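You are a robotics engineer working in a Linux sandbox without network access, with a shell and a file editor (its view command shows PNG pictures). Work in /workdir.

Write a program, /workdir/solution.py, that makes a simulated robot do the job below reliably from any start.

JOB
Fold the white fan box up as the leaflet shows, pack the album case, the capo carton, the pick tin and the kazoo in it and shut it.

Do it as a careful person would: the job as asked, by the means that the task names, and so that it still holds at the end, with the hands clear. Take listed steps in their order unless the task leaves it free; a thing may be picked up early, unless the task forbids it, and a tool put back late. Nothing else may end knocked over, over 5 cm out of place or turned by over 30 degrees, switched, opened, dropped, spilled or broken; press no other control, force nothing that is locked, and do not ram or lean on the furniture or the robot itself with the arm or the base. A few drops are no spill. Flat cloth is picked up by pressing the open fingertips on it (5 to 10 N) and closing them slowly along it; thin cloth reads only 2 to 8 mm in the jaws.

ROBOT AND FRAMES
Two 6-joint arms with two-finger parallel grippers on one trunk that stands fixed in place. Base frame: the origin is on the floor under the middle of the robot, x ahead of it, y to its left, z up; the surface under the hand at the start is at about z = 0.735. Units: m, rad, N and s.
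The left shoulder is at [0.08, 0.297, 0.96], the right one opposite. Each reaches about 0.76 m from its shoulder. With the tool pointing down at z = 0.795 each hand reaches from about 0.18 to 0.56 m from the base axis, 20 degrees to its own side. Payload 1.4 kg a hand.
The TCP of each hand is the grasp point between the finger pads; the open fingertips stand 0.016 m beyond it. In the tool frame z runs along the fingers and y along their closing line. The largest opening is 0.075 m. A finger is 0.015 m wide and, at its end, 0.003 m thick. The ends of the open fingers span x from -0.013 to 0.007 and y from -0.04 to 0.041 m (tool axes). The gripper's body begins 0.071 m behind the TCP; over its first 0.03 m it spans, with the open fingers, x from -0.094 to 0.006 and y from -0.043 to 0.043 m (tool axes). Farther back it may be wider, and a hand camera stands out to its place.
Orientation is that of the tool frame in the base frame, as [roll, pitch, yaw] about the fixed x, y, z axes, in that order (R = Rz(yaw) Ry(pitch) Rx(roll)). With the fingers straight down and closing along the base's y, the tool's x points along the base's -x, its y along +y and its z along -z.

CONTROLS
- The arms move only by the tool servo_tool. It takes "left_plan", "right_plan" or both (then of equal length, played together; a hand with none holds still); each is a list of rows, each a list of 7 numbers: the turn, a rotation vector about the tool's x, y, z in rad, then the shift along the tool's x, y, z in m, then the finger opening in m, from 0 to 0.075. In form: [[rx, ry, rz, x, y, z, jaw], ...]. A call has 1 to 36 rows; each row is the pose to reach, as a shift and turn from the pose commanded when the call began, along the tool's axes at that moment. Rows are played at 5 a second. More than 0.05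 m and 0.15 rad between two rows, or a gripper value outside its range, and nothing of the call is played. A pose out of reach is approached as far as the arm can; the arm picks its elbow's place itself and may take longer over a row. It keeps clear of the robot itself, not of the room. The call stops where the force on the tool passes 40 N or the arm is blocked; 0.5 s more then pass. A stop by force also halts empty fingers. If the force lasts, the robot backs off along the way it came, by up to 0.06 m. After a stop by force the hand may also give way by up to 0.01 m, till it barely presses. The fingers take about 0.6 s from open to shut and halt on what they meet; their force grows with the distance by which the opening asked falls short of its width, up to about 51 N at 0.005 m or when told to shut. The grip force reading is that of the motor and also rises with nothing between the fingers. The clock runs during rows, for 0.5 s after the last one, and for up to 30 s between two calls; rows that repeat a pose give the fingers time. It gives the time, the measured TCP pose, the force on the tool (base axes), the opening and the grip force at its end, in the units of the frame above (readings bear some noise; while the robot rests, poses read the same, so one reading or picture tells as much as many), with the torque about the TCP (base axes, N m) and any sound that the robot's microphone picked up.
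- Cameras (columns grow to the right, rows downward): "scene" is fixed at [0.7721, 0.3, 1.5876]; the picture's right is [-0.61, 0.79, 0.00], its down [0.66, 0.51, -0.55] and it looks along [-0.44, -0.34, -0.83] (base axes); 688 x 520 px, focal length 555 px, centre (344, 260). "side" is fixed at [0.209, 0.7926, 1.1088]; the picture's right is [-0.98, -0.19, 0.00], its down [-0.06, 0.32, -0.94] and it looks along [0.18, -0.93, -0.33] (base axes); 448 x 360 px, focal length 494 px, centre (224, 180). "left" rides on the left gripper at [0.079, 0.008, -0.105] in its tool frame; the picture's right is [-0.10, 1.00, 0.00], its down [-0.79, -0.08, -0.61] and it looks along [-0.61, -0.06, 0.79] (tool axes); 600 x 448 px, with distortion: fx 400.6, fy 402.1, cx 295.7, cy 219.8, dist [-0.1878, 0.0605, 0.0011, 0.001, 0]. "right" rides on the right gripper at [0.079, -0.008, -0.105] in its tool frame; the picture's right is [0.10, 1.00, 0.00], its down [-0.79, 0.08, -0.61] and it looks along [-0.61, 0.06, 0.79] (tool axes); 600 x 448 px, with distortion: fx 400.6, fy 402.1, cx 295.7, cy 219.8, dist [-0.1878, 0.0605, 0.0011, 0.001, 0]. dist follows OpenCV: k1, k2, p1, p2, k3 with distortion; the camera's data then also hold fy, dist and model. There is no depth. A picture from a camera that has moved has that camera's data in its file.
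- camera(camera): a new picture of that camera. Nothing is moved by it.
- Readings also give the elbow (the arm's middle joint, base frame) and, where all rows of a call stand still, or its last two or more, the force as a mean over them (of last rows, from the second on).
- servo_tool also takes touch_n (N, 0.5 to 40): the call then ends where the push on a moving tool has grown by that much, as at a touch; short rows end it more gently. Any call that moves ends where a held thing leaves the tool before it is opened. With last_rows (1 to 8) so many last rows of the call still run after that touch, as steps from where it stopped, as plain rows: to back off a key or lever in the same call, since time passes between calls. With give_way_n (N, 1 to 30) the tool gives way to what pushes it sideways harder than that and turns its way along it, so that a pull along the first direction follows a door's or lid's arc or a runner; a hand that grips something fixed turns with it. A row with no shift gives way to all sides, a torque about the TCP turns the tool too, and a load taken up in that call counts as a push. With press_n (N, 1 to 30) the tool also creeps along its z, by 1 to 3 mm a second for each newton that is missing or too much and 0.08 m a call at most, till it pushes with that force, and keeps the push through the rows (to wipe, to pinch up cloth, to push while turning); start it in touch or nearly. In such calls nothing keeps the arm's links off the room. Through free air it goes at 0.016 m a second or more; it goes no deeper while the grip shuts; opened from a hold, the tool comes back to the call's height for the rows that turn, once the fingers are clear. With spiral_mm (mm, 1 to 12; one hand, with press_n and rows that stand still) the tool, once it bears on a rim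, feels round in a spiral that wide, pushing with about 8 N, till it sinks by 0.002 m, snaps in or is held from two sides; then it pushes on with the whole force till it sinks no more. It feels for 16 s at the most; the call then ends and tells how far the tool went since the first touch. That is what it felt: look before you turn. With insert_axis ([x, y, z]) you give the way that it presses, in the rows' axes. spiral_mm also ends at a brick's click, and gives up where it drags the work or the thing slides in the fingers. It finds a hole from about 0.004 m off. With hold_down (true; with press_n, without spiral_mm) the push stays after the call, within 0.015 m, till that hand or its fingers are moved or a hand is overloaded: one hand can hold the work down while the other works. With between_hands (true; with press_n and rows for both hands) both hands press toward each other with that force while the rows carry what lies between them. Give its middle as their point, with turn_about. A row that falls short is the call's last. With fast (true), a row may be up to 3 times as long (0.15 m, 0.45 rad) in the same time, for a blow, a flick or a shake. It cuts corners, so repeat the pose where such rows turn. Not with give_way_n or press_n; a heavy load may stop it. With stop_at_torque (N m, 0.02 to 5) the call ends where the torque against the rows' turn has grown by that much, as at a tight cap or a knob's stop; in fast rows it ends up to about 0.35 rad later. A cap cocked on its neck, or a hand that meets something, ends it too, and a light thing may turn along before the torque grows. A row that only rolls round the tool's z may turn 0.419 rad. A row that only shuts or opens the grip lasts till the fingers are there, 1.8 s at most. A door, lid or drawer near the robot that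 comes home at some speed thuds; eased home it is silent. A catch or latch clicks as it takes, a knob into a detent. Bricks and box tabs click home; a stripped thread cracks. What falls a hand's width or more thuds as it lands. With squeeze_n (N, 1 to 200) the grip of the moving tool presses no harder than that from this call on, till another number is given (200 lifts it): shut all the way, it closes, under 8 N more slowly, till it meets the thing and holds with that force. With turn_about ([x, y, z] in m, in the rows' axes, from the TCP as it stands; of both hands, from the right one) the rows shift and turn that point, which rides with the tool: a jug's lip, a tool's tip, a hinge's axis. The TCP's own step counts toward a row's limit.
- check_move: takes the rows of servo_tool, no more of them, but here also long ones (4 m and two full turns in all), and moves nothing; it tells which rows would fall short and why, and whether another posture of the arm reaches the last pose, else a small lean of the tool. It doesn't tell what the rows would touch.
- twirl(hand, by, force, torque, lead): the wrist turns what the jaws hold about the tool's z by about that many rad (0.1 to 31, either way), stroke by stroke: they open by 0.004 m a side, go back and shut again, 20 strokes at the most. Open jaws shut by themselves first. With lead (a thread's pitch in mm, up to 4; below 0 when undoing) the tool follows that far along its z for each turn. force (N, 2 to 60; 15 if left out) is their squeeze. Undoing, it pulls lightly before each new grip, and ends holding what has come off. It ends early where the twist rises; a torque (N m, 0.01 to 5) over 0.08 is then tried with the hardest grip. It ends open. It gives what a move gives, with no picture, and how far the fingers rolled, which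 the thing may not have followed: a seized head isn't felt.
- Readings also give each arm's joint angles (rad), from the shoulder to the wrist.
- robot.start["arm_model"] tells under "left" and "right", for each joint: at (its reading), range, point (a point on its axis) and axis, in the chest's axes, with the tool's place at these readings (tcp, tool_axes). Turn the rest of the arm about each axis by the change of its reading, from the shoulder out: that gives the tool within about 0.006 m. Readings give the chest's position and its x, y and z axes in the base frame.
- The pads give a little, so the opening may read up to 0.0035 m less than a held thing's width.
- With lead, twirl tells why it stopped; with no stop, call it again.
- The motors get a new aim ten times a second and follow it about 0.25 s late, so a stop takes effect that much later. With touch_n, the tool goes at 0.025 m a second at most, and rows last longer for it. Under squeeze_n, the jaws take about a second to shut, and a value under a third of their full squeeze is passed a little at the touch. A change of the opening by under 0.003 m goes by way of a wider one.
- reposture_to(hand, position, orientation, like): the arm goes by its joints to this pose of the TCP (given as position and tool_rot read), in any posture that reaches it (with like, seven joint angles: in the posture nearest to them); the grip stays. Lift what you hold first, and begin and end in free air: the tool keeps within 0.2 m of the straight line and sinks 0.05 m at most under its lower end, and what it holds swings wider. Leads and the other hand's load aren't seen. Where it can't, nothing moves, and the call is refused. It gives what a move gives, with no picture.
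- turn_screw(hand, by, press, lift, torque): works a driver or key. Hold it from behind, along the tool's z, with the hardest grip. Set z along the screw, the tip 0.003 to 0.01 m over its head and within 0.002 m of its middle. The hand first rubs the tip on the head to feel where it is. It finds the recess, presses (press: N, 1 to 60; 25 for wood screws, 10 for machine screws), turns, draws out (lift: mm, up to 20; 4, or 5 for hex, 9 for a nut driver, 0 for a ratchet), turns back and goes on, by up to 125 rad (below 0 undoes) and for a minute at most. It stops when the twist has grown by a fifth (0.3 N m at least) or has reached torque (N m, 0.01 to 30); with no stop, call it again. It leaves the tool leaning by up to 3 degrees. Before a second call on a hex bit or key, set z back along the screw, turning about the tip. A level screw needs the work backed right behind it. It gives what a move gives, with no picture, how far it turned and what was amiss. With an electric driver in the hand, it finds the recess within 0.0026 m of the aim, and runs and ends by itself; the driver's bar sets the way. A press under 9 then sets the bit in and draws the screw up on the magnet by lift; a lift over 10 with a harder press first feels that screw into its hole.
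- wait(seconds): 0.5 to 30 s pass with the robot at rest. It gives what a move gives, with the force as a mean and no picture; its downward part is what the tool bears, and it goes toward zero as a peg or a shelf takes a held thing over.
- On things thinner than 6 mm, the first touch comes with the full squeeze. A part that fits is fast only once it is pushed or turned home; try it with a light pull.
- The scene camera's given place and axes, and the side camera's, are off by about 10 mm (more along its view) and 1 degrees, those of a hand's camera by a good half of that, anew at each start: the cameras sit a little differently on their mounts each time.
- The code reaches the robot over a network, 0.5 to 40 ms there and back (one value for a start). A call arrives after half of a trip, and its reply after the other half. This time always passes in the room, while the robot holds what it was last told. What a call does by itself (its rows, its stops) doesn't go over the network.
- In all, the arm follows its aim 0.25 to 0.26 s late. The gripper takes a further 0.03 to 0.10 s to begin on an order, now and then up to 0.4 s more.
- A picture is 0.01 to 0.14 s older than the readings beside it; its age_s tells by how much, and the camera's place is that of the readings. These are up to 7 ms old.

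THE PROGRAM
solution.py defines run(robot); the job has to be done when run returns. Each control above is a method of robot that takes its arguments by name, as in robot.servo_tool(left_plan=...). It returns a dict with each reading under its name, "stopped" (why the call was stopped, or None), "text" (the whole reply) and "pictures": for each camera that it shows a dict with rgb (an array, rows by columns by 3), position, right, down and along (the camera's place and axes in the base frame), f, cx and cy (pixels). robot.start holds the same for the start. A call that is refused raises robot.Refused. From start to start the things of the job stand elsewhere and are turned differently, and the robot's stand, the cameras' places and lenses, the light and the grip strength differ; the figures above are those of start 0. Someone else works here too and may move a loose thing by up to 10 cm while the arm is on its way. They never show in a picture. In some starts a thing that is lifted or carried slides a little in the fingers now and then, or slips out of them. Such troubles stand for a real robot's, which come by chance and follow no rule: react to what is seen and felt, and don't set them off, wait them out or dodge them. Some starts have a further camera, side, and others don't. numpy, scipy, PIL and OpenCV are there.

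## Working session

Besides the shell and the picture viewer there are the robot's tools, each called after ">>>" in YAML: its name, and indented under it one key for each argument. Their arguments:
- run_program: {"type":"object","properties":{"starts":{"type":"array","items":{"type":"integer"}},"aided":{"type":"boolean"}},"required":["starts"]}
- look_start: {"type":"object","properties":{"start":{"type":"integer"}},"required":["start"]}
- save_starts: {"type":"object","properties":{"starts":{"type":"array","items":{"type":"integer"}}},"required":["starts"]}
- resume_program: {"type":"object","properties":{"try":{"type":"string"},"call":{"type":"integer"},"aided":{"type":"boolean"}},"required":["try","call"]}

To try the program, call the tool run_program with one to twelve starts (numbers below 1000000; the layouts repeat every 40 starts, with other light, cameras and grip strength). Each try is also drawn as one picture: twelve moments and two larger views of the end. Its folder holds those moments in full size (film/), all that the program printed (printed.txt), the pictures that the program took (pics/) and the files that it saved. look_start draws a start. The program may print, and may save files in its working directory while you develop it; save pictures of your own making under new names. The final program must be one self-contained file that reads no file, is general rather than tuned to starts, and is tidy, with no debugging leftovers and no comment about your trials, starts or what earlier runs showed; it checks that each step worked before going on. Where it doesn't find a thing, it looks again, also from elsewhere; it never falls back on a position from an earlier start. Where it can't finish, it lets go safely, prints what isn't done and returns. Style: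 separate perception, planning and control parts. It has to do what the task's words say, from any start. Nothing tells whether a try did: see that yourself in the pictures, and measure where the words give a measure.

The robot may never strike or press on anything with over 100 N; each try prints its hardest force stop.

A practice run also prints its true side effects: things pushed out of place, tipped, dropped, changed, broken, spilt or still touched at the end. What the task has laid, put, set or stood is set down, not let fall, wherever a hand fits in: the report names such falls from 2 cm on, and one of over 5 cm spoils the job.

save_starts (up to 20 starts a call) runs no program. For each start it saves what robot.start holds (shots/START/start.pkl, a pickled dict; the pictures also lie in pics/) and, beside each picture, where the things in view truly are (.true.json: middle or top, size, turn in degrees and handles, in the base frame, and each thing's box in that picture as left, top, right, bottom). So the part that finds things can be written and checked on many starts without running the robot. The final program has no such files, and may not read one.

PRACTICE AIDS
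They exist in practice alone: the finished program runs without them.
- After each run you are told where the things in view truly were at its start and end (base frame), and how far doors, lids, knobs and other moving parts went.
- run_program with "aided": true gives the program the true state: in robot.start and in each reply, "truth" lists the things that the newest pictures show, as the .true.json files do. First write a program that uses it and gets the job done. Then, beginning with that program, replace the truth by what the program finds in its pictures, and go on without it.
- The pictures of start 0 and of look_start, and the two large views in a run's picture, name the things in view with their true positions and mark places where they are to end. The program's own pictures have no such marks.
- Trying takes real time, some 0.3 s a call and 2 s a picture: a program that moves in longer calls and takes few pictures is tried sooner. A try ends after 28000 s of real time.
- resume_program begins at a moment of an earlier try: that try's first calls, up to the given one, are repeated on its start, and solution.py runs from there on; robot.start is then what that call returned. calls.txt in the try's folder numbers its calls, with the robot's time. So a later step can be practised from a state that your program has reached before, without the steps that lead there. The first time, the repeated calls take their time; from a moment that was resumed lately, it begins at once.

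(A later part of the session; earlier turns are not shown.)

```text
start 79: the program ran to its end; ended at 1136 s after 464 calls; force stops 1, the hardest at 40 N; side effects: none; picture: runs/106_start79/film.png
truly, at the start (base frame, m): white fan box middle [0.321, -0.197, 0.736], turned -180.0 degrees; album case middle [0.306, 0.17, 0.754], turned -91.0 degrees; white fan box inside top [0.321, -0.198, 0.738], turned -180.0 degrees; capo carton middle [0.382, 0.17, 0.755], turned -88.0 degrees; pick tin middle [0.228, 0.17, 0.753], turned -95.0 degrees; kazoo middle [0.452, 0.17, 0.756], turned -94.0 degrees; goods board middle [0.34, 0.17, 0.739], turned -90.0 degrees; white fan box right front ear middle [0.203, -0.089, 0.736], turned to -0.0 degrees (shut 90.0, open 0.0); white fan box front wall middle [0.321, -0.088, 0.736], turned to -0.0 degrees (shut 90.0, open 0.0); white fan box wall top middle [0.321, -0.058, 0.736], turned to -0.0 degrees (shut 90.0, open 0.0); white fan box inner wall middle [0.321, -0.029, 0.736], turned to -0.0 degrees (shut 90.0, open 0.0); white fan box right side middle [0.203, -0.197, 0.736], turned to 0.0 degrees (shut 90.0, open 0.0); white fan box left front ear middle [0.439, -0.089, 0.736], turned to -0.0 degrees (shut 90.0, open 0.0); white fan box left side middle [0.439, -0.196, 0.736], turned to 0.0 degrees (shut 90.0, open 0.0); white fan box right back ear middle [0.204, -0.305, 0.736], turned to 0.0 degrees (shut 90.0, open 0.0); white fan box back wall middle [0.322, -0.305, 0.736], turned to -0.0 degrees (shut 90.0, open 0.0)
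truly, at the end (base frame, m): white fan box middle [0.406, -0.102, 0.736], turned 176.0 degrees; album case middle [0.359, -0.134, 0.748], turned -97.0 degrees; white fan box inside top [0.406, -0.103, 0.738], turned 176.0 degrees; capo carton middle [0.386, -0.069, 0.749], turned -5.0 degrees; pick tin middle [0.426, -0.148, 0.747], turned 95.0 degrees; kazoo middle [0.469, -0.104, 0.75], turned -95.0 degrees; white fan box right back ear middle [0.338, -0.175, 0.763], turned to 89.5 degrees (shut 90.0, open 0.0); white fan box back wall middle [0.4, -0.184, 0.763], turned to 87.6 degrees (shut 90.0, open 0.0); goods board middle [0.34, 0.17, 0.739], turned -90.0 degrees; white fan box left back ear middle [0.462, -0.185, 0.763], turned to 89.5 degrees (shut 90.0, open 0.0); white fan box right lid wing middle [0.319, -0.099, 0.768], turned to 91.1 degrees (shut 90.0, open 0.0); white fan box lid middle [0.405, -0.109, 0.789], turned to 92.9 degrees (shut 90.0, open 0.0); white fan box right side middle [0.315, -0.095, 0.763], turned to 89.5 degrees (shut 90.0, open 0.0); white fan box left lid wing middle [0.492, -0.113, 0.768], turned to 90.3 degrees (shut 90.0, open 0.0); white fan box left side middle [0.497, -0.109, 0.763], turned to 89.5 degrees (shut 90.0, open 0.0); white fan box wall top middle [0.412, -0.023, 0.79], turned to 81.4 degrees (shut 90.0, open 0.0)
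truly, parts that move: white fan box right front ear turns from 90 (shut) to 0 (open) degrees: -0 at the start, -0.2 to 142.4 on the way, 89.6 at the end; white fan box front wall turns from 90 (shut) to 0 (open) degrees: -0 at the start, -1.1 to 90.5 on the way, 89.5 at the end; white fan box wall top turns from 90 (shut) to 0 (open) degrees: -0 at the start, -0.1 to 107.7 on the way, 81.4 at the end; white fan box inner wall turns from 90 (shut) to 0 (open) degrees: -0 at the start, -0 to 107.9 on the way, 97.7 at the end; white fan box right side turns from 90 (shut) to 0 (open) degrees: 0 at the start, 0 to 130 on the way, 89.5 at the end; white fan box left front ear turns from 90 (shut) to 0 (open) degrees: -0 at the start, -0.1 to 139.7 on the way, 89.6 at the end; white fan box left side turns from 90 (shut) to 0 (open) degrees: 0 at the start, 0 to 132.5 on the way, 89.5 at the end; white fan box right back ear turns from 90 (shut) to 0 (open) degrees: 0 at the start, -0.2 to 149.4 on the way, 89.5 at the end
The box is folded, packed and shut.

start 59: the program ran to its end; ended at 254 s after 126 calls; force stops 0; side effects: none; picture: runs/106_start59/film.png
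truly, at the start (base frame, m): white fan box middle [0.471, -0.325, 0.736], turned 173.0 degrees; album case middle [0.509, 0.096, 0.754], turned -98.0 degrees; white fan box inside top [0.471, -0.327, 0.738], turned 173.0 degrees; capo carton middle [0.585, 0.087, 0.755], turned -95.0 degrees; pick tin middle [0.432, 0.106, 0.753], turned -102.0 degrees; kazoo middle [0.654, 0.078, 0.756], turned -101.0 degrees; white fan box right front ear middle [0.366, -0.205, 0.736], turned to -0.0 degrees (shut 90.0, open 0.0); white fan box right side middle [0.354, -0.311, 0.736], turned to -0.0 degrees (shut 90.0, open 0.0); white fan box inner wall middle [0.49, -0.158, 0.736], turned to 0.0 degrees (shut 90.0, open 0.0); white fan box wall top middle [0.487, -0.188, 0.736], turned to -0.0 degrees (shut 90.0, open 0.0); white fan box front wall middle [0.483, -0.217, 0.736], turned to -0.0 degrees (shut 90.0, open 0.0); white fan box right back ear middle [0.342, -0.418, 0.736], turned to 0.0 degrees (shut 90.0, open 0.0); white fan box left front ear middle [0.601, -0.231, 0.736], turned to -0.0 degrees (shut 90.0, open 0.0); white fan box back wall middle [0.459, -0.432, 0.736], turned to -0.0 degrees (shut 90.0, open 0.0); goods board middle [0.543, 0.092, 0.739], turned -97.0 degrees; white fan box left side middle [0.588, -0.338, 0.736], turned to -0.0 degrees (shut 90.0, open 0.0)
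truly, at the end (base frame, m): white fan box middle [0.466, -0.28, 0.736], turned 175.0 degrees; album case middle [0.509, 0.096, 0.754], turned -98.0 degrees; white fan box inside top [0.466, -0.282, 0.738], turned 175.0 degrees; capo carton middle [0.585, 0.087, 0.755], turned -95.0 degrees; pick tin middle [0.432, 0.106, 0.753], turned -102.0 degrees; kazoo middle [0.654, 0.078, 0.756], turned -101.0 degrees; white fan box right back ear middle [0.344, -0.377, 0.75], turned to 0.2 degrees (shut 90.0, open 0.0); white fan box right lid wing middle [0.341, -0.485, 0.737], turned to 0.2 degrees (shut 90.0, open 0.0); white fan box right side middle [0.352, -0.27, 0.75], turned to 31.6 degrees (shut 90.0, open 0.0); white fan box back wall middle [0.457, -0.388, 0.737], turned to 0.0 degrees (shut 90.0, open 0.0); white fan box lid middle [0.448, -0.49, 0.737], turned to -0.0 degrees (shut 90.0, open 0.0); white fan box right front ear middle [0.362, -0.163, 0.75], turned to 0.2 degrees (shut 90.0, open 0.0); white fan box left back ear middle [0.555, -0.395, 0.762], turned to 0.2 degrees (shut 90.0, open 0.0); white fan box lid flap middle [0.44, -0.588, 0.736], turned to 0.0 degrees (shut 90.0, open 0.0); white fan box left side middle [0.564, -0.288, 0.762], turned to 76.0 degrees (shut 90.0, open 0.0); white fan box left lid wing middle [0.555, -0.503, 0.737], turned to 0.3 degrees (shut 90.0, open 0.0)
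truly, parts that move: white fan box right front ear turns from 90 (shut) to 0 (open) degrees: -0 at the start, -0 to 0.3 on the way, 0.2 at the end; white fan box right side turns from 90 (shut) to 0 (open) degrees: -0 at the start, -0 to 62.4 on the way, 31.6 at the end; white fan box inner wall turns from 90 (shut) to 0 (open) degrees: 0 at the start, 0 to 0 on the way, -0 at the end; white fan box wall top turns from 90 (shut) to 0 (open) degrees: -0 at the start, -0.1 to -0 on the way, -0.1 at the end; white fan box front wall turns from 90 (shut) to 0 (open) degrees: -0 at the start, -0 to 0.5 on the way, 0.1 at the end; white fan box right back ear turns from 90 (shut) to 0 (open) degrees: 0 at the start, 0 to 0.2 on the way, 0.2 at the end; white fan box left front ear turns from 90 (shut) to 0 (open) degrees: -0 at the start, -0 to -0 on the way, -0 at the end; white fan box back wall turns from 90 (shut) to 0 (open) degrees: -0 at the start, -0.1 to 0.1 on the way, 0 at the end
Stopped, as the step with the near wall didn't succeed. Not done: near wall, near back ear, far back ear, far front ear, near front ear, front wall, wall top, inner wall, back wall, near wing, far wing, flap, wings, tray, album case, capo carton, pick tin, kazoo, contents, lid.

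start 65: the program ran to its end; ended at 1114 s after 450 calls; force stops 0; side effects: none; picture: runs/106_start65/film.png
truly, at the start (base frame, m): white fan box middle [0.37, -0.101, 0.736], turned 132.0 degrees; album case middle [0.357, 0.244, 0.754], turned -97.0 degrees; white fan box inside top [0.368, -0.102, 0.738], turned 132.0 degrees; capo carton middle [0.433, 0.237, 0.755], turned -94.0 degrees; pick tin middle [0.28, 0.251, 0.753], turned -100.0 degrees; kazoo middle [0.503, 0.231, 0.756], turned -99.0 degrees; goods board middle [0.391, 0.241, 0.739], turned -95.0 degrees; white fan box right side middle [0.29, -0.013, 0.736], turned to 0.0 degrees (shut 90.0, open 0.0); white fan box back wall middle [0.289, -0.173, 0.736], turned to -0.0 degrees (shut 90.0, open 0.0); white fan box right back ear middle [0.211, -0.085, 0.736], turned to 0.0 degrees (shut 90.0, open 0.0); white fan box front wall middle [0.45, -0.028, 0.736], turned to -0.0 degrees (shut 90.0, open 0.0); white fan box right front ear middle [0.37, 0.059, 0.736], turned to -0.0 degrees (shut 90.0, open 0.0); white fan box wall top middle [0.472, -0.008, 0.736], turned to -0.0 degrees (shut 90.0, open 0.0); white fan box left side middle [0.449, -0.188, 0.736], turned to -0.0 degrees (shut 90.0, open 0.0); white fan box left back ear middle [0.369, -0.26, 0.736], turned to 0.0 degrees (shut 90.0, open 0.0); white fan box lid middle [0.213, -0.242, 0.736], turned to -0.0 degrees (shut 90.0, open 0.0)
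truly, at the end (base frame, m): white fan box middle [0.406, -0.071, 0.736], turned -168.0 degrees; album case middle [0.371, -0.116, 0.748], turned 101.0 degrees; white fan box inside top [0.407, -0.073, 0.738], turned -168.0 degrees; capo carton middle [0.379, -0.043, 0.749], turned 11.0 degrees; pick tin middle [0.428, -0.105, 0.747], turned -79.0 degrees; kazoo middle [0.462, -0.058, 0.75], turned 101.0 degrees; goods board middle [0.391, 0.241, 0.739], turned -95.0 degrees; white fan box right back ear middle [0.361, -0.161, 0.763], turned to 89.6 degrees (shut 90.0, open 0.0); white fan box back wall middle [0.423, -0.152, 0.763], turned to 89.2 degrees (shut 90.0, open 0.0); white fan box right lid wing middle [0.322, -0.092, 0.766], turned to 92.1 degrees (shut 90.0, open 0.0); white fan box right side middle [0.316, -0.09, 0.763], turned to 89.5 degrees (shut 90.0, open 0.0); white fan box lid middle [0.407, -0.077, 0.787], turned to 92.9 degrees (shut 90.0, open 0.0); white fan box left back ear middle [0.483, -0.135, 0.763], turned to 89.6 degrees (shut 90.0, open 0.0)
truly, parts that move: white fan box right side turns from 90 (shut) to 0 (open) degrees: 0 at the start, 0 to 127.1 on the way, 89.5 at the end; white fan box back wall turns from 90 (shut) to 0 (open) degrees: -0 at the start, -0.2 to 90.5 on the way, 89.2 at the end; white fan box right back ear turns from 90 (shut) to 0 (open) degrees: 0 at the start, 0 to 149.1 on the way, 89.6 at the end; white fan box front wall turns from 90 (shut) to 0 (open) degrees: -0 at the start, -0.5 to 91 on the way, 89.5 at the end; white fan box right front ear turns from 90 (shut) to 0 (open) degrees: -0 at the start, -0 to 138.8 on the way, 89.6 at the end; white fan box wall top turns from 90 (shut) to 0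 (open) degrees: -0 at the start, -0.2 to 107.9 on the way, 81.7 at the end; white fan box left side turns from 90 (shut) to 0 (open) degrees: -0 at the start, -0 to 129.4 on the way, 89.5 at the end; white fan box left back ear turns from 90 (shut) to 0 (open) degrees: 0 at the start, -0.1 to 142.8 on the way, 89.6 at the end
The box is folded, packed and shut.

start 76: the program ran to its end; ended at 1034 s after 415 calls; force stops 1, the hardest at 40 N; side effects: none; picture: runs/106_start76/film.png
truly, at the start (base frame, m): white fan box middle [0.423, -0.185, 0.736], turned 156.0 degrees; album case middle [0.456, 0.17, 0.754], turned -91.0 degrees; white fan box inside top [0.422, -0.186, 0.738], turned 156.0 degrees; capo carton middle [0.532, 0.17, 0.755], turned -88.0 degrees; pick tin middle [0.378, 0.17, 0.753], turned -95.0 degrees; kazoo middle [0.602, 0.17, 0.756], turned -94.0 degrees; white fan box right side middle [0.315, -0.136, 0.736], turned to -0.0 degrees (shut 90.0, open 0.0); white fan box right front ear middle [0.359, -0.038, 0.736], turned to -0.0 degrees (shut 90.0, open 0.0); white fan box front wall middle [0.467, -0.086, 0.736], turned to -0.0 degrees (shut 90.0, open 0.0); white fan box right back ear middle [0.271, -0.234, 0.736], turned to 0.0 degrees (shut 90.0, open 0.0); white fan box wall top middle [0.479, -0.059, 0.736], turned to -0.0 degrees (shut 90.0, open 0.0); white fan box inner wall middle [0.491, -0.032, 0.736], turned to -0.0 degrees (shut 90.0, open 0.0); goods board middle [0.49, 0.17, 0.739], turned -90.0 degrees; white fan box back wall middle [0.378, -0.283, 0.736], turned to -0.0 degrees (shut 90.0, open 0.0); white fan box left side middle [0.53, -0.233, 0.736], turned to -0.0 degrees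 (shut 90.0, open 0.0); white fan box left front ear middle [0.574, -0.135, 0.736], turned to -0.0 degrees (shut 90.0, open 0.0)
truly, at the end (base frame, m): white fan box middle [0.404, -0.103, 0.736], turned -166.0 degrees; album case middle [0.371, -0.149, 0.748], turned -77.0 degrees; white fan box inside top [0.405, -0.105, 0.738], turned -166.0 degrees; capo carton middle [0.373, -0.079, 0.749], turned 14.0 degrees; pick tin middle [0.426, -0.138, 0.747], turned -76.0 degrees; kazoo middle [0.461, -0.092, 0.75], turned -79.0 degrees; white fan box right back ear middle [0.362, -0.194, 0.763], turned to 89.5 degrees (shut 90.0, open 0.0); white fan box back wall middle [0.423, -0.184, 0.763], turned to 87.6 degrees (shut 90.0, open 0.0); white fan box right lid wing middle [0.32, -0.127, 0.769], turned to 89.5 degrees (shut 90.0, open 0.0); white fan box right side middle [0.315, -0.125, 0.763], turned to 89.5 degrees (shut 90.0, open 0.0); white fan box lid middle [0.406, -0.11, 0.79], turned to 92.2 degrees (shut 90.0, open 0.0); white fan box left back ear middle [0.483, -0.165, 0.763], turned to 89.5 degrees (shut 90.0, open 0.0); goods board middle [0.49, 0.17, 0.739], turned -90.0 degrees; white fan box right front ear middle [0.325, -0.042, 0.763], turned to 89.6 degrees (shut 90.0, open 0.0); white fan box wall top middle [0.386, -0.027, 0.79], turned to 81.1 degrees (shut 90.0, open 0.0); white fan box left lid wing middle [0.489, -0.087, 0.769], turned to 91.6 degrees (shut 90.0, open 0.0)
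truly, parts that move: white fan box right side turns from 90 (shut) to 0 (open) degrees: -0 at the start, -0 to 128.1 on the way, 89.5 at the end; white fan box right front ear turns from 90 (shut) to 0 (open) degrees: -0 at the start, -0 to 140.9 on the way, 89.6 at the end; white fan box front wall turns from 90 (shut) to 0 (open) degrees: -0 at the start, -0.1 to 90.6 on the way, 89.5 at the end; white fan box right back ear turns from 90 (shut) to 0 (open) degrees: 0 at the start, -0.2 to 152 on the way, 89.5 at the end; white fan box wall top turns from 90 (shut) to 0 (open) degrees: -0 at the start, -0.2 to 106 on the way, 81.1 at the end; white fan box inner wall turns from 90 (shut) to 0 (open) degrees: -0 at the start, -0 to 108.7 on the way, 98.1 at the end; white fan box back wall turns from 90 (shut) to 0 (open) degrees: -0 at the start, -0.2 to 90.5 on the way, 87.6 at the end; white fan box left side turns from 90 (shut) to 0 (open) degrees: -0 at the start, -0 to 131.1 on the way, 89.5 at the end
The box is folded, packed and shut.

start 42: the program ran to its end; ended at 1132 s after 453 calls; force stops 0; side effects: none; picture: runs/106_start42/film.png
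truly, at the start (base frame, m): white fan box middle [0.492, -0.147, 0.736], turned -147.0 degrees; album case middle [0.506, 0.22, 0.754], turned -91.0 degrees; white fan box inside top [0.493, -0.148, 0.738], turned -147.0 degrees; capo carton middle [0.582, 0.22, 0.755], turned -88.0 degrees; pick tin middle [0.428, 0.22, 0.753], turned -95.0 degrees; kazoo middle [0.652, 0.22, 0.756], turned -94.0 degrees; white fan box right front ear middle [0.334, -0.122, 0.736], turned to -0.0 degrees (shut 90.0, open 0.0); white fan box inner wall middle [0.4, -0.007, 0.736], turned to -0.0 degrees (shut 90.0, open 0.0); white fan box wall top middle [0.416, -0.031, 0.736], turned to -0.0 degrees (shut 90.0, open 0.0); white fan box front wall middle [0.433, -0.056, 0.736], turned to -0.0 degrees (shut 90.0, open 0.0); white fan box right side middle [0.393, -0.212, 0.736], turned to 0.0 degrees (shut 90.0, open 0.0); white fan box right back ear middle [0.453, -0.301, 0.736], turned to 0.0 degrees (shut 90.0, open 0.0); white fan box left front ear middle [0.532, 0.008, 0.736], turned to -0.0 degrees (shut 90.0, open 0.0); white fan box back wall middle [0.552, -0.237, 0.736], turned to -0.0 degrees (shut 90.0, open 0.0); white fan box left side middle [0.591, -0.082, 0.736], turned to 0.0 degrees (shut 90.0, open 0.0)
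truly, at the end (base frame, m): white fan box middle [0.478, -0.039, 0.736], turned 168.0 degrees; album case middle [0.429, -0.066, 0.748], turned -101.0 degrees; white fan box inside top [0.477, -0.04, 0.738], turned 168.0 degrees; capo carton middle [0.463, -0.004, 0.749], turned -14.0 degrees; pick tin middle [0.483, -0.081, 0.747], turned -98.0 degrees; kazoo middle [0.534, -0.059, 0.75], turned -106.0 degrees; white fan box right back ear middle [0.401, -0.103, 0.763], turned to 89.5 degrees (shut 90.0, open 0.0); white fan box back wall middle [0.461, -0.12, 0.763], turned to 87.6 degrees (shut 90.0, open 0.0); goods board middle [0.54, 0.22, 0.739], turned -90.0 degrees; white fan box left back ear middle [0.523, -0.128, 0.763], turned to 89.5 degrees (shut 90.0, open 0.0); white fan box right lid wing middle [0.391, -0.025, 0.769], turned to 88.3 degrees (shut 90.0, open 0.0); white fan box right front ear middle [0.432, 0.05, 0.763], turned to 89.6 degrees (shut 90.0, open 0.0)
truly, parts that move: white fan box right front ear turns from 90 (shut) to 0 (open) degrees: -0 at the start, -0.1 to 142.1 on the way, 89.6 at the end; white fan box inner wall turns from 90 (shut) to 0 (open) degrees: -0 at the start, -0 to 98.5 on the way, 94.6 at the end; white fan box wall top turns from 90 (shut) to 0 (open) degrees: -0 at the start, -0.1 to 108.1 on the way, 84.6 at the end; white fan box front wall turns from 90 (shut) to 0 (open) degrees: -0 at the start, -0.2 to 90.9 on the way, 89.5 at the end; white fan box right side turns from 90 (shut) to 0 (open) degrees: 0 at the start, 0 to 129.7 on the way, 89.7 at the end; white fan box right back ear turns from 90 (shut) to 0 (open) degrees: 0 at the start, -0.4 to 147.9 on the way, 89.5 at the end; white fan box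 left front ear turns from 90 (shut) to 0 (open) degrees: -0 at the start, -0 to 137.7 on the way, 89.6 at the end; white fan box back wall turns from 90 (shut) to 0 (open) degrees: -0 at the start, -0.8 to 90.5 on the way, 87.6 at the end
The box is folded, packed and shut.

start 54: the program ran to its end; ended at 1164 s after 460 calls; force stops 0; side effects: none; picture: runs/106_start54/film.png
truly, at the start (base frame, m): white fan box middle [0.475, -0.268, 0.736], turned 155.0 degrees; album case middle [0.405, 0.062, 0.754], turned -89.0 degrees; white fan box inside top [0.474, -0.269, 0.738], turned 155.0 degrees; capo carton middle [0.481, 0.065, 0.755], turned -86.0 degrees; pick tin middle [0.327, 0.059, 0.753], turned -92.0 degrees; kazoo middle [0.551, 0.068, 0.756], turned -92.0 degrees; white fan box right side middle [0.368, -0.217, 0.736], turned to 0.0 degrees (shut 90.0, open 0.0); white fan box right back ear middle [0.322, -0.314, 0.736], turned to 0.0 degrees (shut 90.0, open 0.0); white fan box right front ear middle [0.414, -0.12, 0.736], turned to -0.0 degrees (shut 90.0, open 0.0); white fan box back wall middle [0.428, -0.365, 0.736], turned to -0.0 degrees (shut 90.0, open 0.0); white fan box right lid wing middle [0.285, -0.415, 0.736], turned to 0.0 degrees (shut 90.0, open 0.0); white fan box front wall middle [0.521, -0.17, 0.736], turned to -0.0 degrees (shut 90.0, open 0.0); white fan box wall top middle [0.534, -0.143, 0.736], turned to -0.0 degrees (shut 90.0, open 0.0); white fan box inner wall middle [0.546, -0.116, 0.736], turned to -0.0 degrees (shut 90.0, open 0.0); white fan box lid middle [0.384, -0.458, 0.736], turned to 0.0 degrees (shut 90.0, open 0.0); white fan box left side middle [0.581, -0.318,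 0.736], turned to 0.0 degrees (shut 90.0, open 0.0)
truly, at the end (base frame, m): white fan box middle [0.352, -0.125, 0.736], turned -180.0 degrees; album case middle [0.304, -0.161, 0.748], turned -92.0 degrees; white fan box inside top [0.352, -0.127, 0.738], turned -180.0 degrees; capo carton middle [0.331, -0.093, 0.749], turned 0.0 degrees; pick tin middle [0.363, -0.162, 0.747], turned -86.0 degrees; kazoo middle [0.408, -0.135, 0.75], turned -93.0 degrees; white fan box right back ear middle [0.289, -0.203, 0.763], turned to 89.6 degrees (shut 90.0, open 0.0); white fan box back wall middle [0.352, -0.207, 0.763], turned to 89.8 degrees (shut 90.0, open 0.0); white fan box left back ear middle [0.414, -0.203, 0.763], turned to 89.6 degrees (shut 90.0, open 0.0); white fan box lid middle [0.352, -0.13, 0.786], turned to 92.5 degrees (shut 90.0, open 0.0); white fan box right lid wing middle [0.265, -0.128, 0.766], turned to 90.6 degrees (shut 90.0, open 0.0); white fan box right side middle [0.26, -0.125, 0.763], turned to 89.5 degrees (shut 90.0, open 0.0); white fan box left lid wing middle [0.438, -0.127, 0.766], turned to 91.6 degrees (shut 90.0, open 0.0); white fan box left side middle [0.443, -0.125, 0.763], turned to 89.5 degrees (shut 90.0, open 0.0); white fan box wall top middle [0.352, -0.046, 0.79], turned to 80.6 degrees (shut 90.0, open 0.0); white fan box right front ear middle [0.289, -0.047, 0.763], turned to 89.6 degrees (shut 90.0, open 0.0)
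truly, parts that move: white fan box right side turns from 90 (shut) to 0 (open) degrees: 0 at the start, 0 to 129.7 on the way, 89.5 at the end; white fan box right back ear turns from 90 (shut) to 0 (open) degrees: 0 at the start, -1.4 to 145.9 on the way, 89.6 at the end; white fan box right front ear turns from 90 (shut) to 0 (open) degrees: -0 at the start, -0 to 143.7 on the way, 89.6 at the end; white fan box back wall turns from 90 (shut) to 0 (open) degrees: -0 at the start, -0.3 to 90.5 on the way, 89.8 at the end; white fan box right lid wing turns from 90 (shut) to 0 (open) degrees: 0 at the start, 0 to 153.4 on the way, 90.6 at the end; white fan box front wall turns from 90 (shut) to 0 (open) degrees: -0 at the start, -0.4 to 90.5 on the way, 89.5 at the end; white fan box wall top turns from 90 (shut) to 0 (open) degrees: -0 at the start, -0.1 to 98.6 on the way, 80.6 at the end; white fan box inner wall turns from 90 (shut) to 0 (open) degrees: -0 at the start, -0 to 106.6 on the way, 98.5 at the end
The box is folded, packed and shut.
```

```bash
cd /workdir; ls runs/106_start40 runs/106_start40/film | head -40; tail -62 runs/106_start40/calls.txt | cut -c1-220
```

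```text
runs/106_start40:
calls.txt
film
film.png
pics
printed.txt
solution.py

runs/106_start40/film:
00_0s.png
01_47s.png
02_98s.png
03_230s.png
04_366s.png
05_558s.png
06_684s.png
07_787s.png
08_883s.png
09_1003s.png
10_1034s.png
11_1117s.png
398 1003.5 s camera
399 1008.1 s servo_tool
400 1010.1 s servo_tool
401 1010.1 s camera
402 1010.2 s camera
403 1010.5 s camera
404 1010.5 s camera
405 1010.6 s camera
406 1012.0 s servo_tool
407 1013.2 s servo_tool
408 1013.2 s camera
409 1013.3 s camera
410 1013.5 s camera
411 1013.5 s camera
412 1013.6 s camera
413 1018.1 s servo_tool
414 1024.3 s servo_tool
415 1028.1 s servo_tool
416 1031.9 s servo_tool
417 1031.9 s camera
418 1032.0 s camera
419 1032.0 s camera
420 1033.8 s camera
421 1033.9 s camera
422 1033.9 s camera
423 1039.8 s servo_tool
424 1041.9 s servo_tool
425 1042.0 s camera
426 1042.0 s camera
427 1046.4 s servo_tool
428 1052.5 s servo_tool
429 1056.5 s servo_tool
430 1060.3 s servo_tool
431 1060.3 s camera
432 1060.3 s camera
433 1060.4 s camera
434 1066.0 s servo_tool
435 1067.6 s servo_tool
436 1067.7 s camera
437 1067.7 s camera
438 1067.9 s camera
439 1068.0 s camera
440 1068.0 s camera
441 1072.1 s servo_tool
442 1075.8 s servo_tool
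443 1079.2 s servo_tool
444 1081.8 s servo_tool
445 1081.8 s camera
446 1083.2 s camera
447 1085.5 s reposture_to
448 1085.5 s camera
449 1086.8 s reposture_to
450 1090.1 s servo_tool
451 1093.0 s servo_tool
452 1093.1 s camera
453 1093.1 s camera
454 1097.5 s servo_tool
455 1103.7 s servo_tool
456 1107.4 s servo_tool
457 1111.2 s servo_tool
458 1113.8 s servo_tool
459 1116.9 s servo_tool
```

View /workdir/runs/106_start40/film.png

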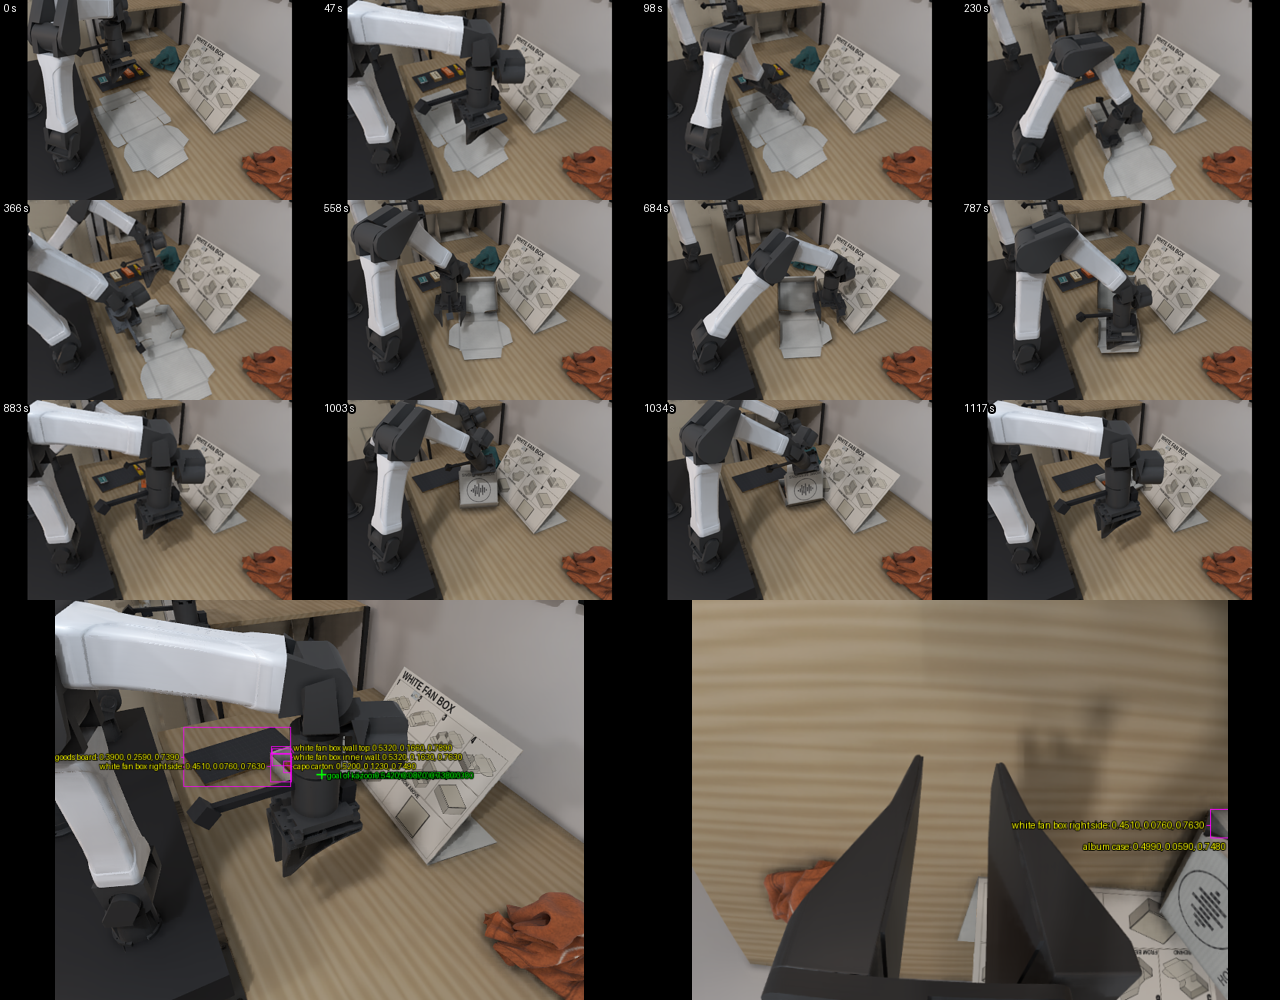

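```bash
cd /workdir; wc -l src/*; cat runs/106_start40/printed.txt; cat runs/106_start77/printed.txt; cat runs/106_start59/printed.txt
```

```text
   157 src/a_geometry.py
   151 src/b_arm.py
   115 src/c_box.py
    39 src/d_goods.py
   488 src/e_vision.py
   123 src/f_room.py
   120 src/g_goods.py
   131 src/g_tracker.py
   112 src/h_ways.py
   725 src/i_styles.py
   348 src/j_planner.py
   172 src/k_control.py
   274 src/l_worker.py
   348 src/m_fold.py
   196 src/n_pack.py
    63 src/o_job.py
  3562 total
Stopped, as the step with the lid didn't succeed. Not done: lid.
Stopped, as the step with the inner wall didn't succeed. Not done: inner wall, back wall, near wing, far wing, flap, wings, tray, album case, capo carton, pick tin, kazoo, contents, lid.
Stopped, as the step with the near wall didn't succeed. Not done: near wall, near back ear, far back ear, far front ear, near front ear, front wall, wall top, inner wall, back wall, near wing, far wing, flap, wings, tray, album case, capo carton, pick tin, kazoo, contents, lid.
```

```bash
cd /workdir; cat src/o_job.py src/l_worker.py
```

```text
from m_fold import *
from n_pack import *
# ======================================================================================================================
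# The job
# ======================================================================================================================


class Job(BoxFolder, Packer):
    def __init__(self, robot):
        super().__init__(robot)
        self.steps = []       # those that are left, each with its name, its skill and its number of tries

    def list_steps(self):
        place = self.tracker.belief["box"]
        walls = sorted(WALLS_UP, key=lambda name: -self.planner.rate(self.planner.stages[name], place))
        self.planner.stages = {name: self.planner.stages[name] for name in (*walls, *self.planner.stages)}
        return ([(name, self.stand_panel_up, 16) for name in walls] + [(name, self.fold_ear, 5) for name in EARS]
                + [("front wall", self.raise_front_wall, 4), ("wall top", self.crease_wall_top, 4)]
                + [("inner wall", self.lock_front, 8), ("back wall", self.fold_back_wall, 5)]
                + [(name, self.stand_panel_up, 18) for name in (*WINGS, "flap")] + [("wings", self.check_wings, 6)]
                + [("tray", self.set_tray_down, 4)] + [(name, self.pack, 6) for name in GOODS]
                + [("contents", self.check_contents, 3), ("lid", self.shut_lid, 4)])

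    def insist(self, name, skill, tries):
        """Repeats a skill until it tells that its step is done."""
        is_upset = False
        for _ in range(tries):
            try:
                if is_upset:
                    self.back_off()
                    self.look("scene", *HANDS)
                    is_upset = False
                if skill(name):
                    return
            except Interrupted:
                self.failed += self.busy
                is_upset = True
        raise Unfinished(f"the step with the {name} didn't succeed")

    def work(self):
        if not self.steps:
            self.survey()
            self.steps = self.list_steps()
        while self.steps:
            self.insist(*self.steps[0])
            del self.steps[0]

    def clear_hands(self):
        """Lets go of everything and parks the hands."""
        self.back_off()
        with suppress(Interrupted):
            if self.planner.room:
                self.go_to({})


def run(robot):
    job = Job(robot)
    try:
        job.work()
        print("The box is folded, packed and shut.")
    except Unfinished as reason:
        print(f"Stopped, as {reason}. Not done: {', '.join(step[0] for step in job.steps) or 'all steps'}.")
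    job.clear_hands()
from j_planner import *
from k_control import *
# ======================================================================================================================
# Skills: looking, getting into position and moving the box
# ======================================================================================================================

# Yaw, leans along u and v, the v looked at and the height of the views that tell how each arm truly stands.
SURVEY = {"right": ((0, 0, 0, 0, 170), (55, 0, 0, 40, 120), (90, 20, 0, -40, 100),
                    (-50, 0, 0, -220, 130), (15, 10, 25, 0, 110)),
          "left": ((-45, 0, 0, 110, 170), (-95, 0, -10, 60, 130), (-10, 10, -30, 90, 100))}
WHOLE_TABLE = (np.array([420.0, -170.0, 0.0]), (250, 290, 80))
NEARBY = (130, 130, 32)


class Worker:
    """Joins perception, planning and control."""

    def __init__(self, robot):
        self.tracker = Tracker()
        self.rig = Rig(robot, self.tracker)
        self.planner = Planner(self.tracker)
        self.fixed_cameras = [camera for camera in ("scene", "side") if camera in robot.start["pictures"]]
        self.doubts = ()      # other states of the folds that the last move may have left
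        self.looked = set()   # cameras that have looked since the last move
        self.busy = ()        # the parts that the hands are playing
        self.failed = []      # parts that didn't do what they should

    def do(self, *paths, **options):
        """Plays pairs of a part and its ways, in the box frame, together."""
        self.looked = set()
        self.rig.move({part.hand: ways for part, ways in paths}, self.tracker.box, **options)

    def foresee(self, folds, *doubts, shift=4.0):
        """Tells the tracker what the coming move should do to the folds, and what it may do instead."""
        self.tracker.unsettle(shift, shift / 3)
        self.tracker.expect(folds)
        self.doubts = doubts

    def doubt_tilt(self, *shares):
        """Takes note that a tilted tray may have sunk to shares of its tilt, which lifts the lid."""
        tilt = self.tracker.folds["base"]
        states = [{"base": (share * tilt, 0.3 + 0.4 * share * tilt), "back wall": ((1 - share) * tilt, 6)}
                  for share in shares]
        self.doubts = (*self.doubts, *(state for state in states if tilt > 5 and state not in self.doubts))

    def felt(self, part, contact):
        """Where a point of a hand is in the plane of its stance."""
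        return part.stance.locate(inverse(self.tracker.box) @ self.rig.measured(part.hand), contact)

    def await_grip(self, part, force):
        """Gives slow jaws time to come up to a force, and tells whether they did."""
        for _ in range(3):
            if self.rig.grip_force(part.hand) < force:
                self.do((part, [Way(rows=3)]))
        return self.rig.grip_force(part.hand) >= force

    def lag(self, part):
        """The way from the fingertips to where they were sent, in the box frame."""
        aimed, measured = (apply(tool, TIP_Z * Z)
                           for tool in (self.rig.aimed(part.hand).tool, self.rig.measured(part.hand)))
        return (aimed - measured) @ self.tracker.box[:3, :3]

    def check_holds(self, *parts):
        """Makes sure that hands which press on the box haven't slipped off it."""
        for part in parts:
            if length(self.lag(part)) > 22:
                raise Interrupted(f"the {part.hand} hand has slipped")

    # ---- Travel

    def routes(self, goals, order):
        """The least gap and the paths when the hands go to their goals one after the other."""
        postures, gaps, paths = {hand: self.rig.aimed(hand) for hand in HANDS}, [0.0], []
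        for hand in order:
            goal = goals[hand]
            arrived = Posture(hand, joints_for(hand, goal.tool))
            distance, angle = separation(postures[hand].tool, goal.tool)
            if distance > 12 or angle > 4 or abs(goal.jaw - self.rig.arms[hand].jaw) > 1:
                opening = max(goal.jaw, self.rig.arms[hand].jaw)
                gap, tools = self.planner.route(postures[hand], goal.tool, postures[OTHER[hand]], opening)
                paths.append({hand: [Way(tool, [], goal.jaw, rows=1) for tool in tools] + [Way(rows=1)]})
                gaps += [gap, arm_distance(arrived, postures[OTHER[hand]]) - 15]
                postures[hand] = arrived
        return min(gaps), paths

    def go_to(self, hovers):
        """Brings hands to ways given in the base frame, and parks the others."""
        self.rig.forget_stops()
        parked = {hand: Way(PARKED[hand], jaw=self.rig.arms[hand].jaw) for hand in HANDS}
        orders = (HANDS, HANDS[::-1]) if "left" not in hovers else (HANDS[::-1], HANDS)
        gap, paths = max((self.routes({**parked, **hovers}, order) for order in orders), key=lambda route: route[0])
        if gap < -10 and hovers:
            self.go_to({})
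            gap, paths = max((self.routes({**parked, **hovers}, order) for order in orders), key=lambda route: route[0])
        for path in paths:
            self.looked = set()
            self.rig.move(path, squeeze=FULL_SQUEEZE)
            self.rig.check_arrival(*path)

    def hover(self, parts):
        self.busy = parts
        self.go_to({part.hand: replace(part.hover(), tool=self.tracker.box @ part.hover().tool) for part in parts})

    def extra_cost(self, part):
        """Prefers parts that haven't failed and that begin near where the hand is."""
        joints = joints_for(part.hand, self.tracker.box @ part.hover().tool)
        return 10 * self.failed.count(part) + 1.5 * np.abs(joints - self.rig.aimed(part.hand).joints).max()

    def choose(self, task):
        return self.planner.choose(task, self.tracker.box[None], self.extra_cost)

    def get_ready(self, task):
        """Brings the best parts for a task over the box, and looks from there."""
        for _ in range(3):
            planned = self.tracker.box
            worth, parts = self.choose(task)
            if worth < 0:
                break
            self.hover(parts)
            if self.look(*(part.hand for part in parts)):
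                distance, angle = separation(planned, self.tracker.box)
                if distance < 15 and angle < 5:
                    return parts
        raise Interrupted("the box doesn't lie where the hands can work on it")

    def back_off(self):
        """Unloads the hands, lets go of what they pinch and lifts them off the box."""
        for hand in HANDS:
            tool, width = self.rig.measured(hand), self.rig.width(hand)
            if tool[2, 3] < TABLE_Z + 190:
                opening = min(WIDEST, width + 25)
                drawn = Way(shifted(tool, -50 * tool[:3, 2]), stride=15)
                with suppress(Interrupted):
                    self.rig.move({hand: [Way(tool, [], rows=5), Way(jaw=opening, rows=4), drawn, raised(drawn, 40)]},
                                  squeeze=FULL_SQUEEZE)
        self.looked = set()
        self.tracker.unsettle(8, 3, 4)
        self.doubt_tilt(0)

    # ---- Looking

    def sees_box(self, *cameras):
        found = self.tracker.correct([self.rig.view(camera) for camera in cameras], self.doubts)
        if found:
            self.doubts = ()
            self.looked |= set(cameras)
        return found

    def look(self, *cameras):
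        """Looks at the box. Tells whether it was in sight, so that the hands didn't have to leave and search."""
        cameras = [camera for camera in cameras if camera not in self.looked]
        if not cameras or self.sees_box(*cameras):
            return True
        self.tracker.unsettle(8, 3, 3)
        if self.sees_box("scene", *(camera for camera in cameras if camera != "scene")):
            return True
        self.back_off()
        self.find_box((self.tracker.belief["box"].copy(), NEARBY), WHOLE_TABLE)
        return False

    def search_views(self):
        """Pictures of the table from one place after another."""
        if self.planner.room:
            self.go_to({})
        yield from (self.rig.view(camera) for camera in self.fixed_cameras)
        for hand, y in (("right", -180), ("left", 100), ("right", -360)):
            self.rig.reposture(hand, pose(DOWN, (290, y, 1020)))
            view = self.rig.view(hand)
            self.rig.reposture(hand, PARKED[hand])
            yield view

    def find_box(self, *areas):
        for view in self.search_views():
            self.tracker.note_posture(view)
            if any(self.tracker.search(view, *area, self.doubts) for area in areas):
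                self.doubts = ()
                return view
        raise Unfinished("the box can't be found")

    def map_room(self, views):
        board, _ = max((search_board(self.tracker.belief, view) for view in views), key=lambda found: found[1])
        self.planner.room = Room(self.tracker.belief, views, board)

    def survey(self):
        for _ in range(4):
            with suppress(Interrupted):
                if self.gauge_blank():
                    return
        raise Unfinished("the blank can't be measured")

    def gauge_blank(self):
        """Finds the flat blank, uses it as a gauge for the arms and cameras, and maps the table."""
        for hand in HANDS:
            self.rig.reposture(hand, PARKED[hand])
        self.tracker.belief = first_belief()
        self.map_room([self.find_box(WHOLE_TABLE)])
        seen = [sum(self.survey_view(hand, *style) for style in styles) for hand, styles in SURVEY.items()]
        self.go_to({"left": Way(pose(DOWN, (300, 190, 1000)), jaw=WIDEST)})
        overview = self.rig.view("left")
        self.go_to({})
        views = [self.rig.view(camera) for camera in self.fixed_cameras]
        if min(seen) < 2 or not self.tracker.correct(views[:1]):
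            return False
        self.tracker.correct(views[1:] + [overview])
        self.map_room([views[0], overview])
        return True

    def survey_view(self, hand, yaw, lean_u, lean_v, v, height):
        worth, parts = self.choose(looking_task(hand, yaw, lean_u, lean_v, (0, v), height, {}))
        with suppress(Interrupted):
            if worth > 0:
                self.hover(parts)
                return self.tracker.gauge(self.rig.view(hand))
        return False

    # ---- Sliding the box

    def pinch(self, pincher):
        """Takes a standing panel between the fingers."""
        self.do((pincher, pincher.take()), squeeze=FULL_SQUEEZE)
        self.tracker.unsettle(3, 1)
        self.tracker.belief.loosen(pincher.name, 3)
        if not self.await_grip(pincher, 15) or not 0.8 < self.rig.width(pincher.hand) < 5:
            raise Interrupted(f"the {pincher.name} isn't between the fingers")

    def grip_on_box(self, part):
        return inverse(self.rig.measured(part.hand)) @ self.tracker.box

    def follow(self, part, grip):
        """Moves the believed box along with the hand that holds it."""
        self.tracker.belief["box"][:] = place_of(self.rig.measured(part.hand) @ grip)

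    def carry(self, goal):
        """Slides the box toward a place. Tells whether a hand is able to."""
        part, places = self.planner.plan_carry(goal, self.tracker.folds, self.extra_cost)
        if part:
            self.slide(part, places)
        return part is not None

    def slide(self, part, places):
        self.hover([part])
        if not self.look(part.hand) or length(self.tracker.belief["box"] - places[0]) > 15:
            return
        if isinstance(part, Pincher):
            self.pinch(part)
        else:
            self.do((part, part.press()))
        grip, start = self.grip_on_box(part), self.tracker.belief["box"].copy()
        places[:, 2] += start[2] - places[0, 2]
        tool = inverse(self.tracker.box) @ self.rig.aimed(part.hand).tool
        heading = unit((places[-1] - start) * [1, 1, 0])
        pushes = None if isinstance(part, Pincher) else [(part.force * (0.45 * heading - Z), TIP_Z * Z)]
        slide = [Way(on_table(place) @ tool, pushes, stride=18) for place in np.linspace(start, places[-1], 5)[1:]]
        try:
            self.rig.move({part.hand: slide + [Way(rows=2)]}, holding=pushes is None)
        finally:
            self.follow(part, grip)
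            slip = 3 if isinstance(part, Pincher) else 5 + 0.15 * length(places[-1] - start)
            self.tracker.unsettle(slip, slip / 2.5)
        self.do((part, part.let_go()))
        self.doubt_tilt(0)
        self.look(*["scene"] * bool(self.doubts), part.hand)

    def make_room(self, stage, tasks):
        """Slides the box until the hands can do the tasks that are left of a stage."""
        names = list(self.planner.stages)
        later = [self.planner.stages[name] for name in names[names.index(stage) + 1:][:5]]
        for attempt in range(5):
            worth = self.planner.rate(tasks, self.tracker.belief["box"])
            if worth > 9 - 2 * attempt:
                return
            best, goal = self.planner.best_place(tasks, later, self.tracker.folds)
            if worth > max(best - 3, 1) or not self.carry(goal):
                return
```

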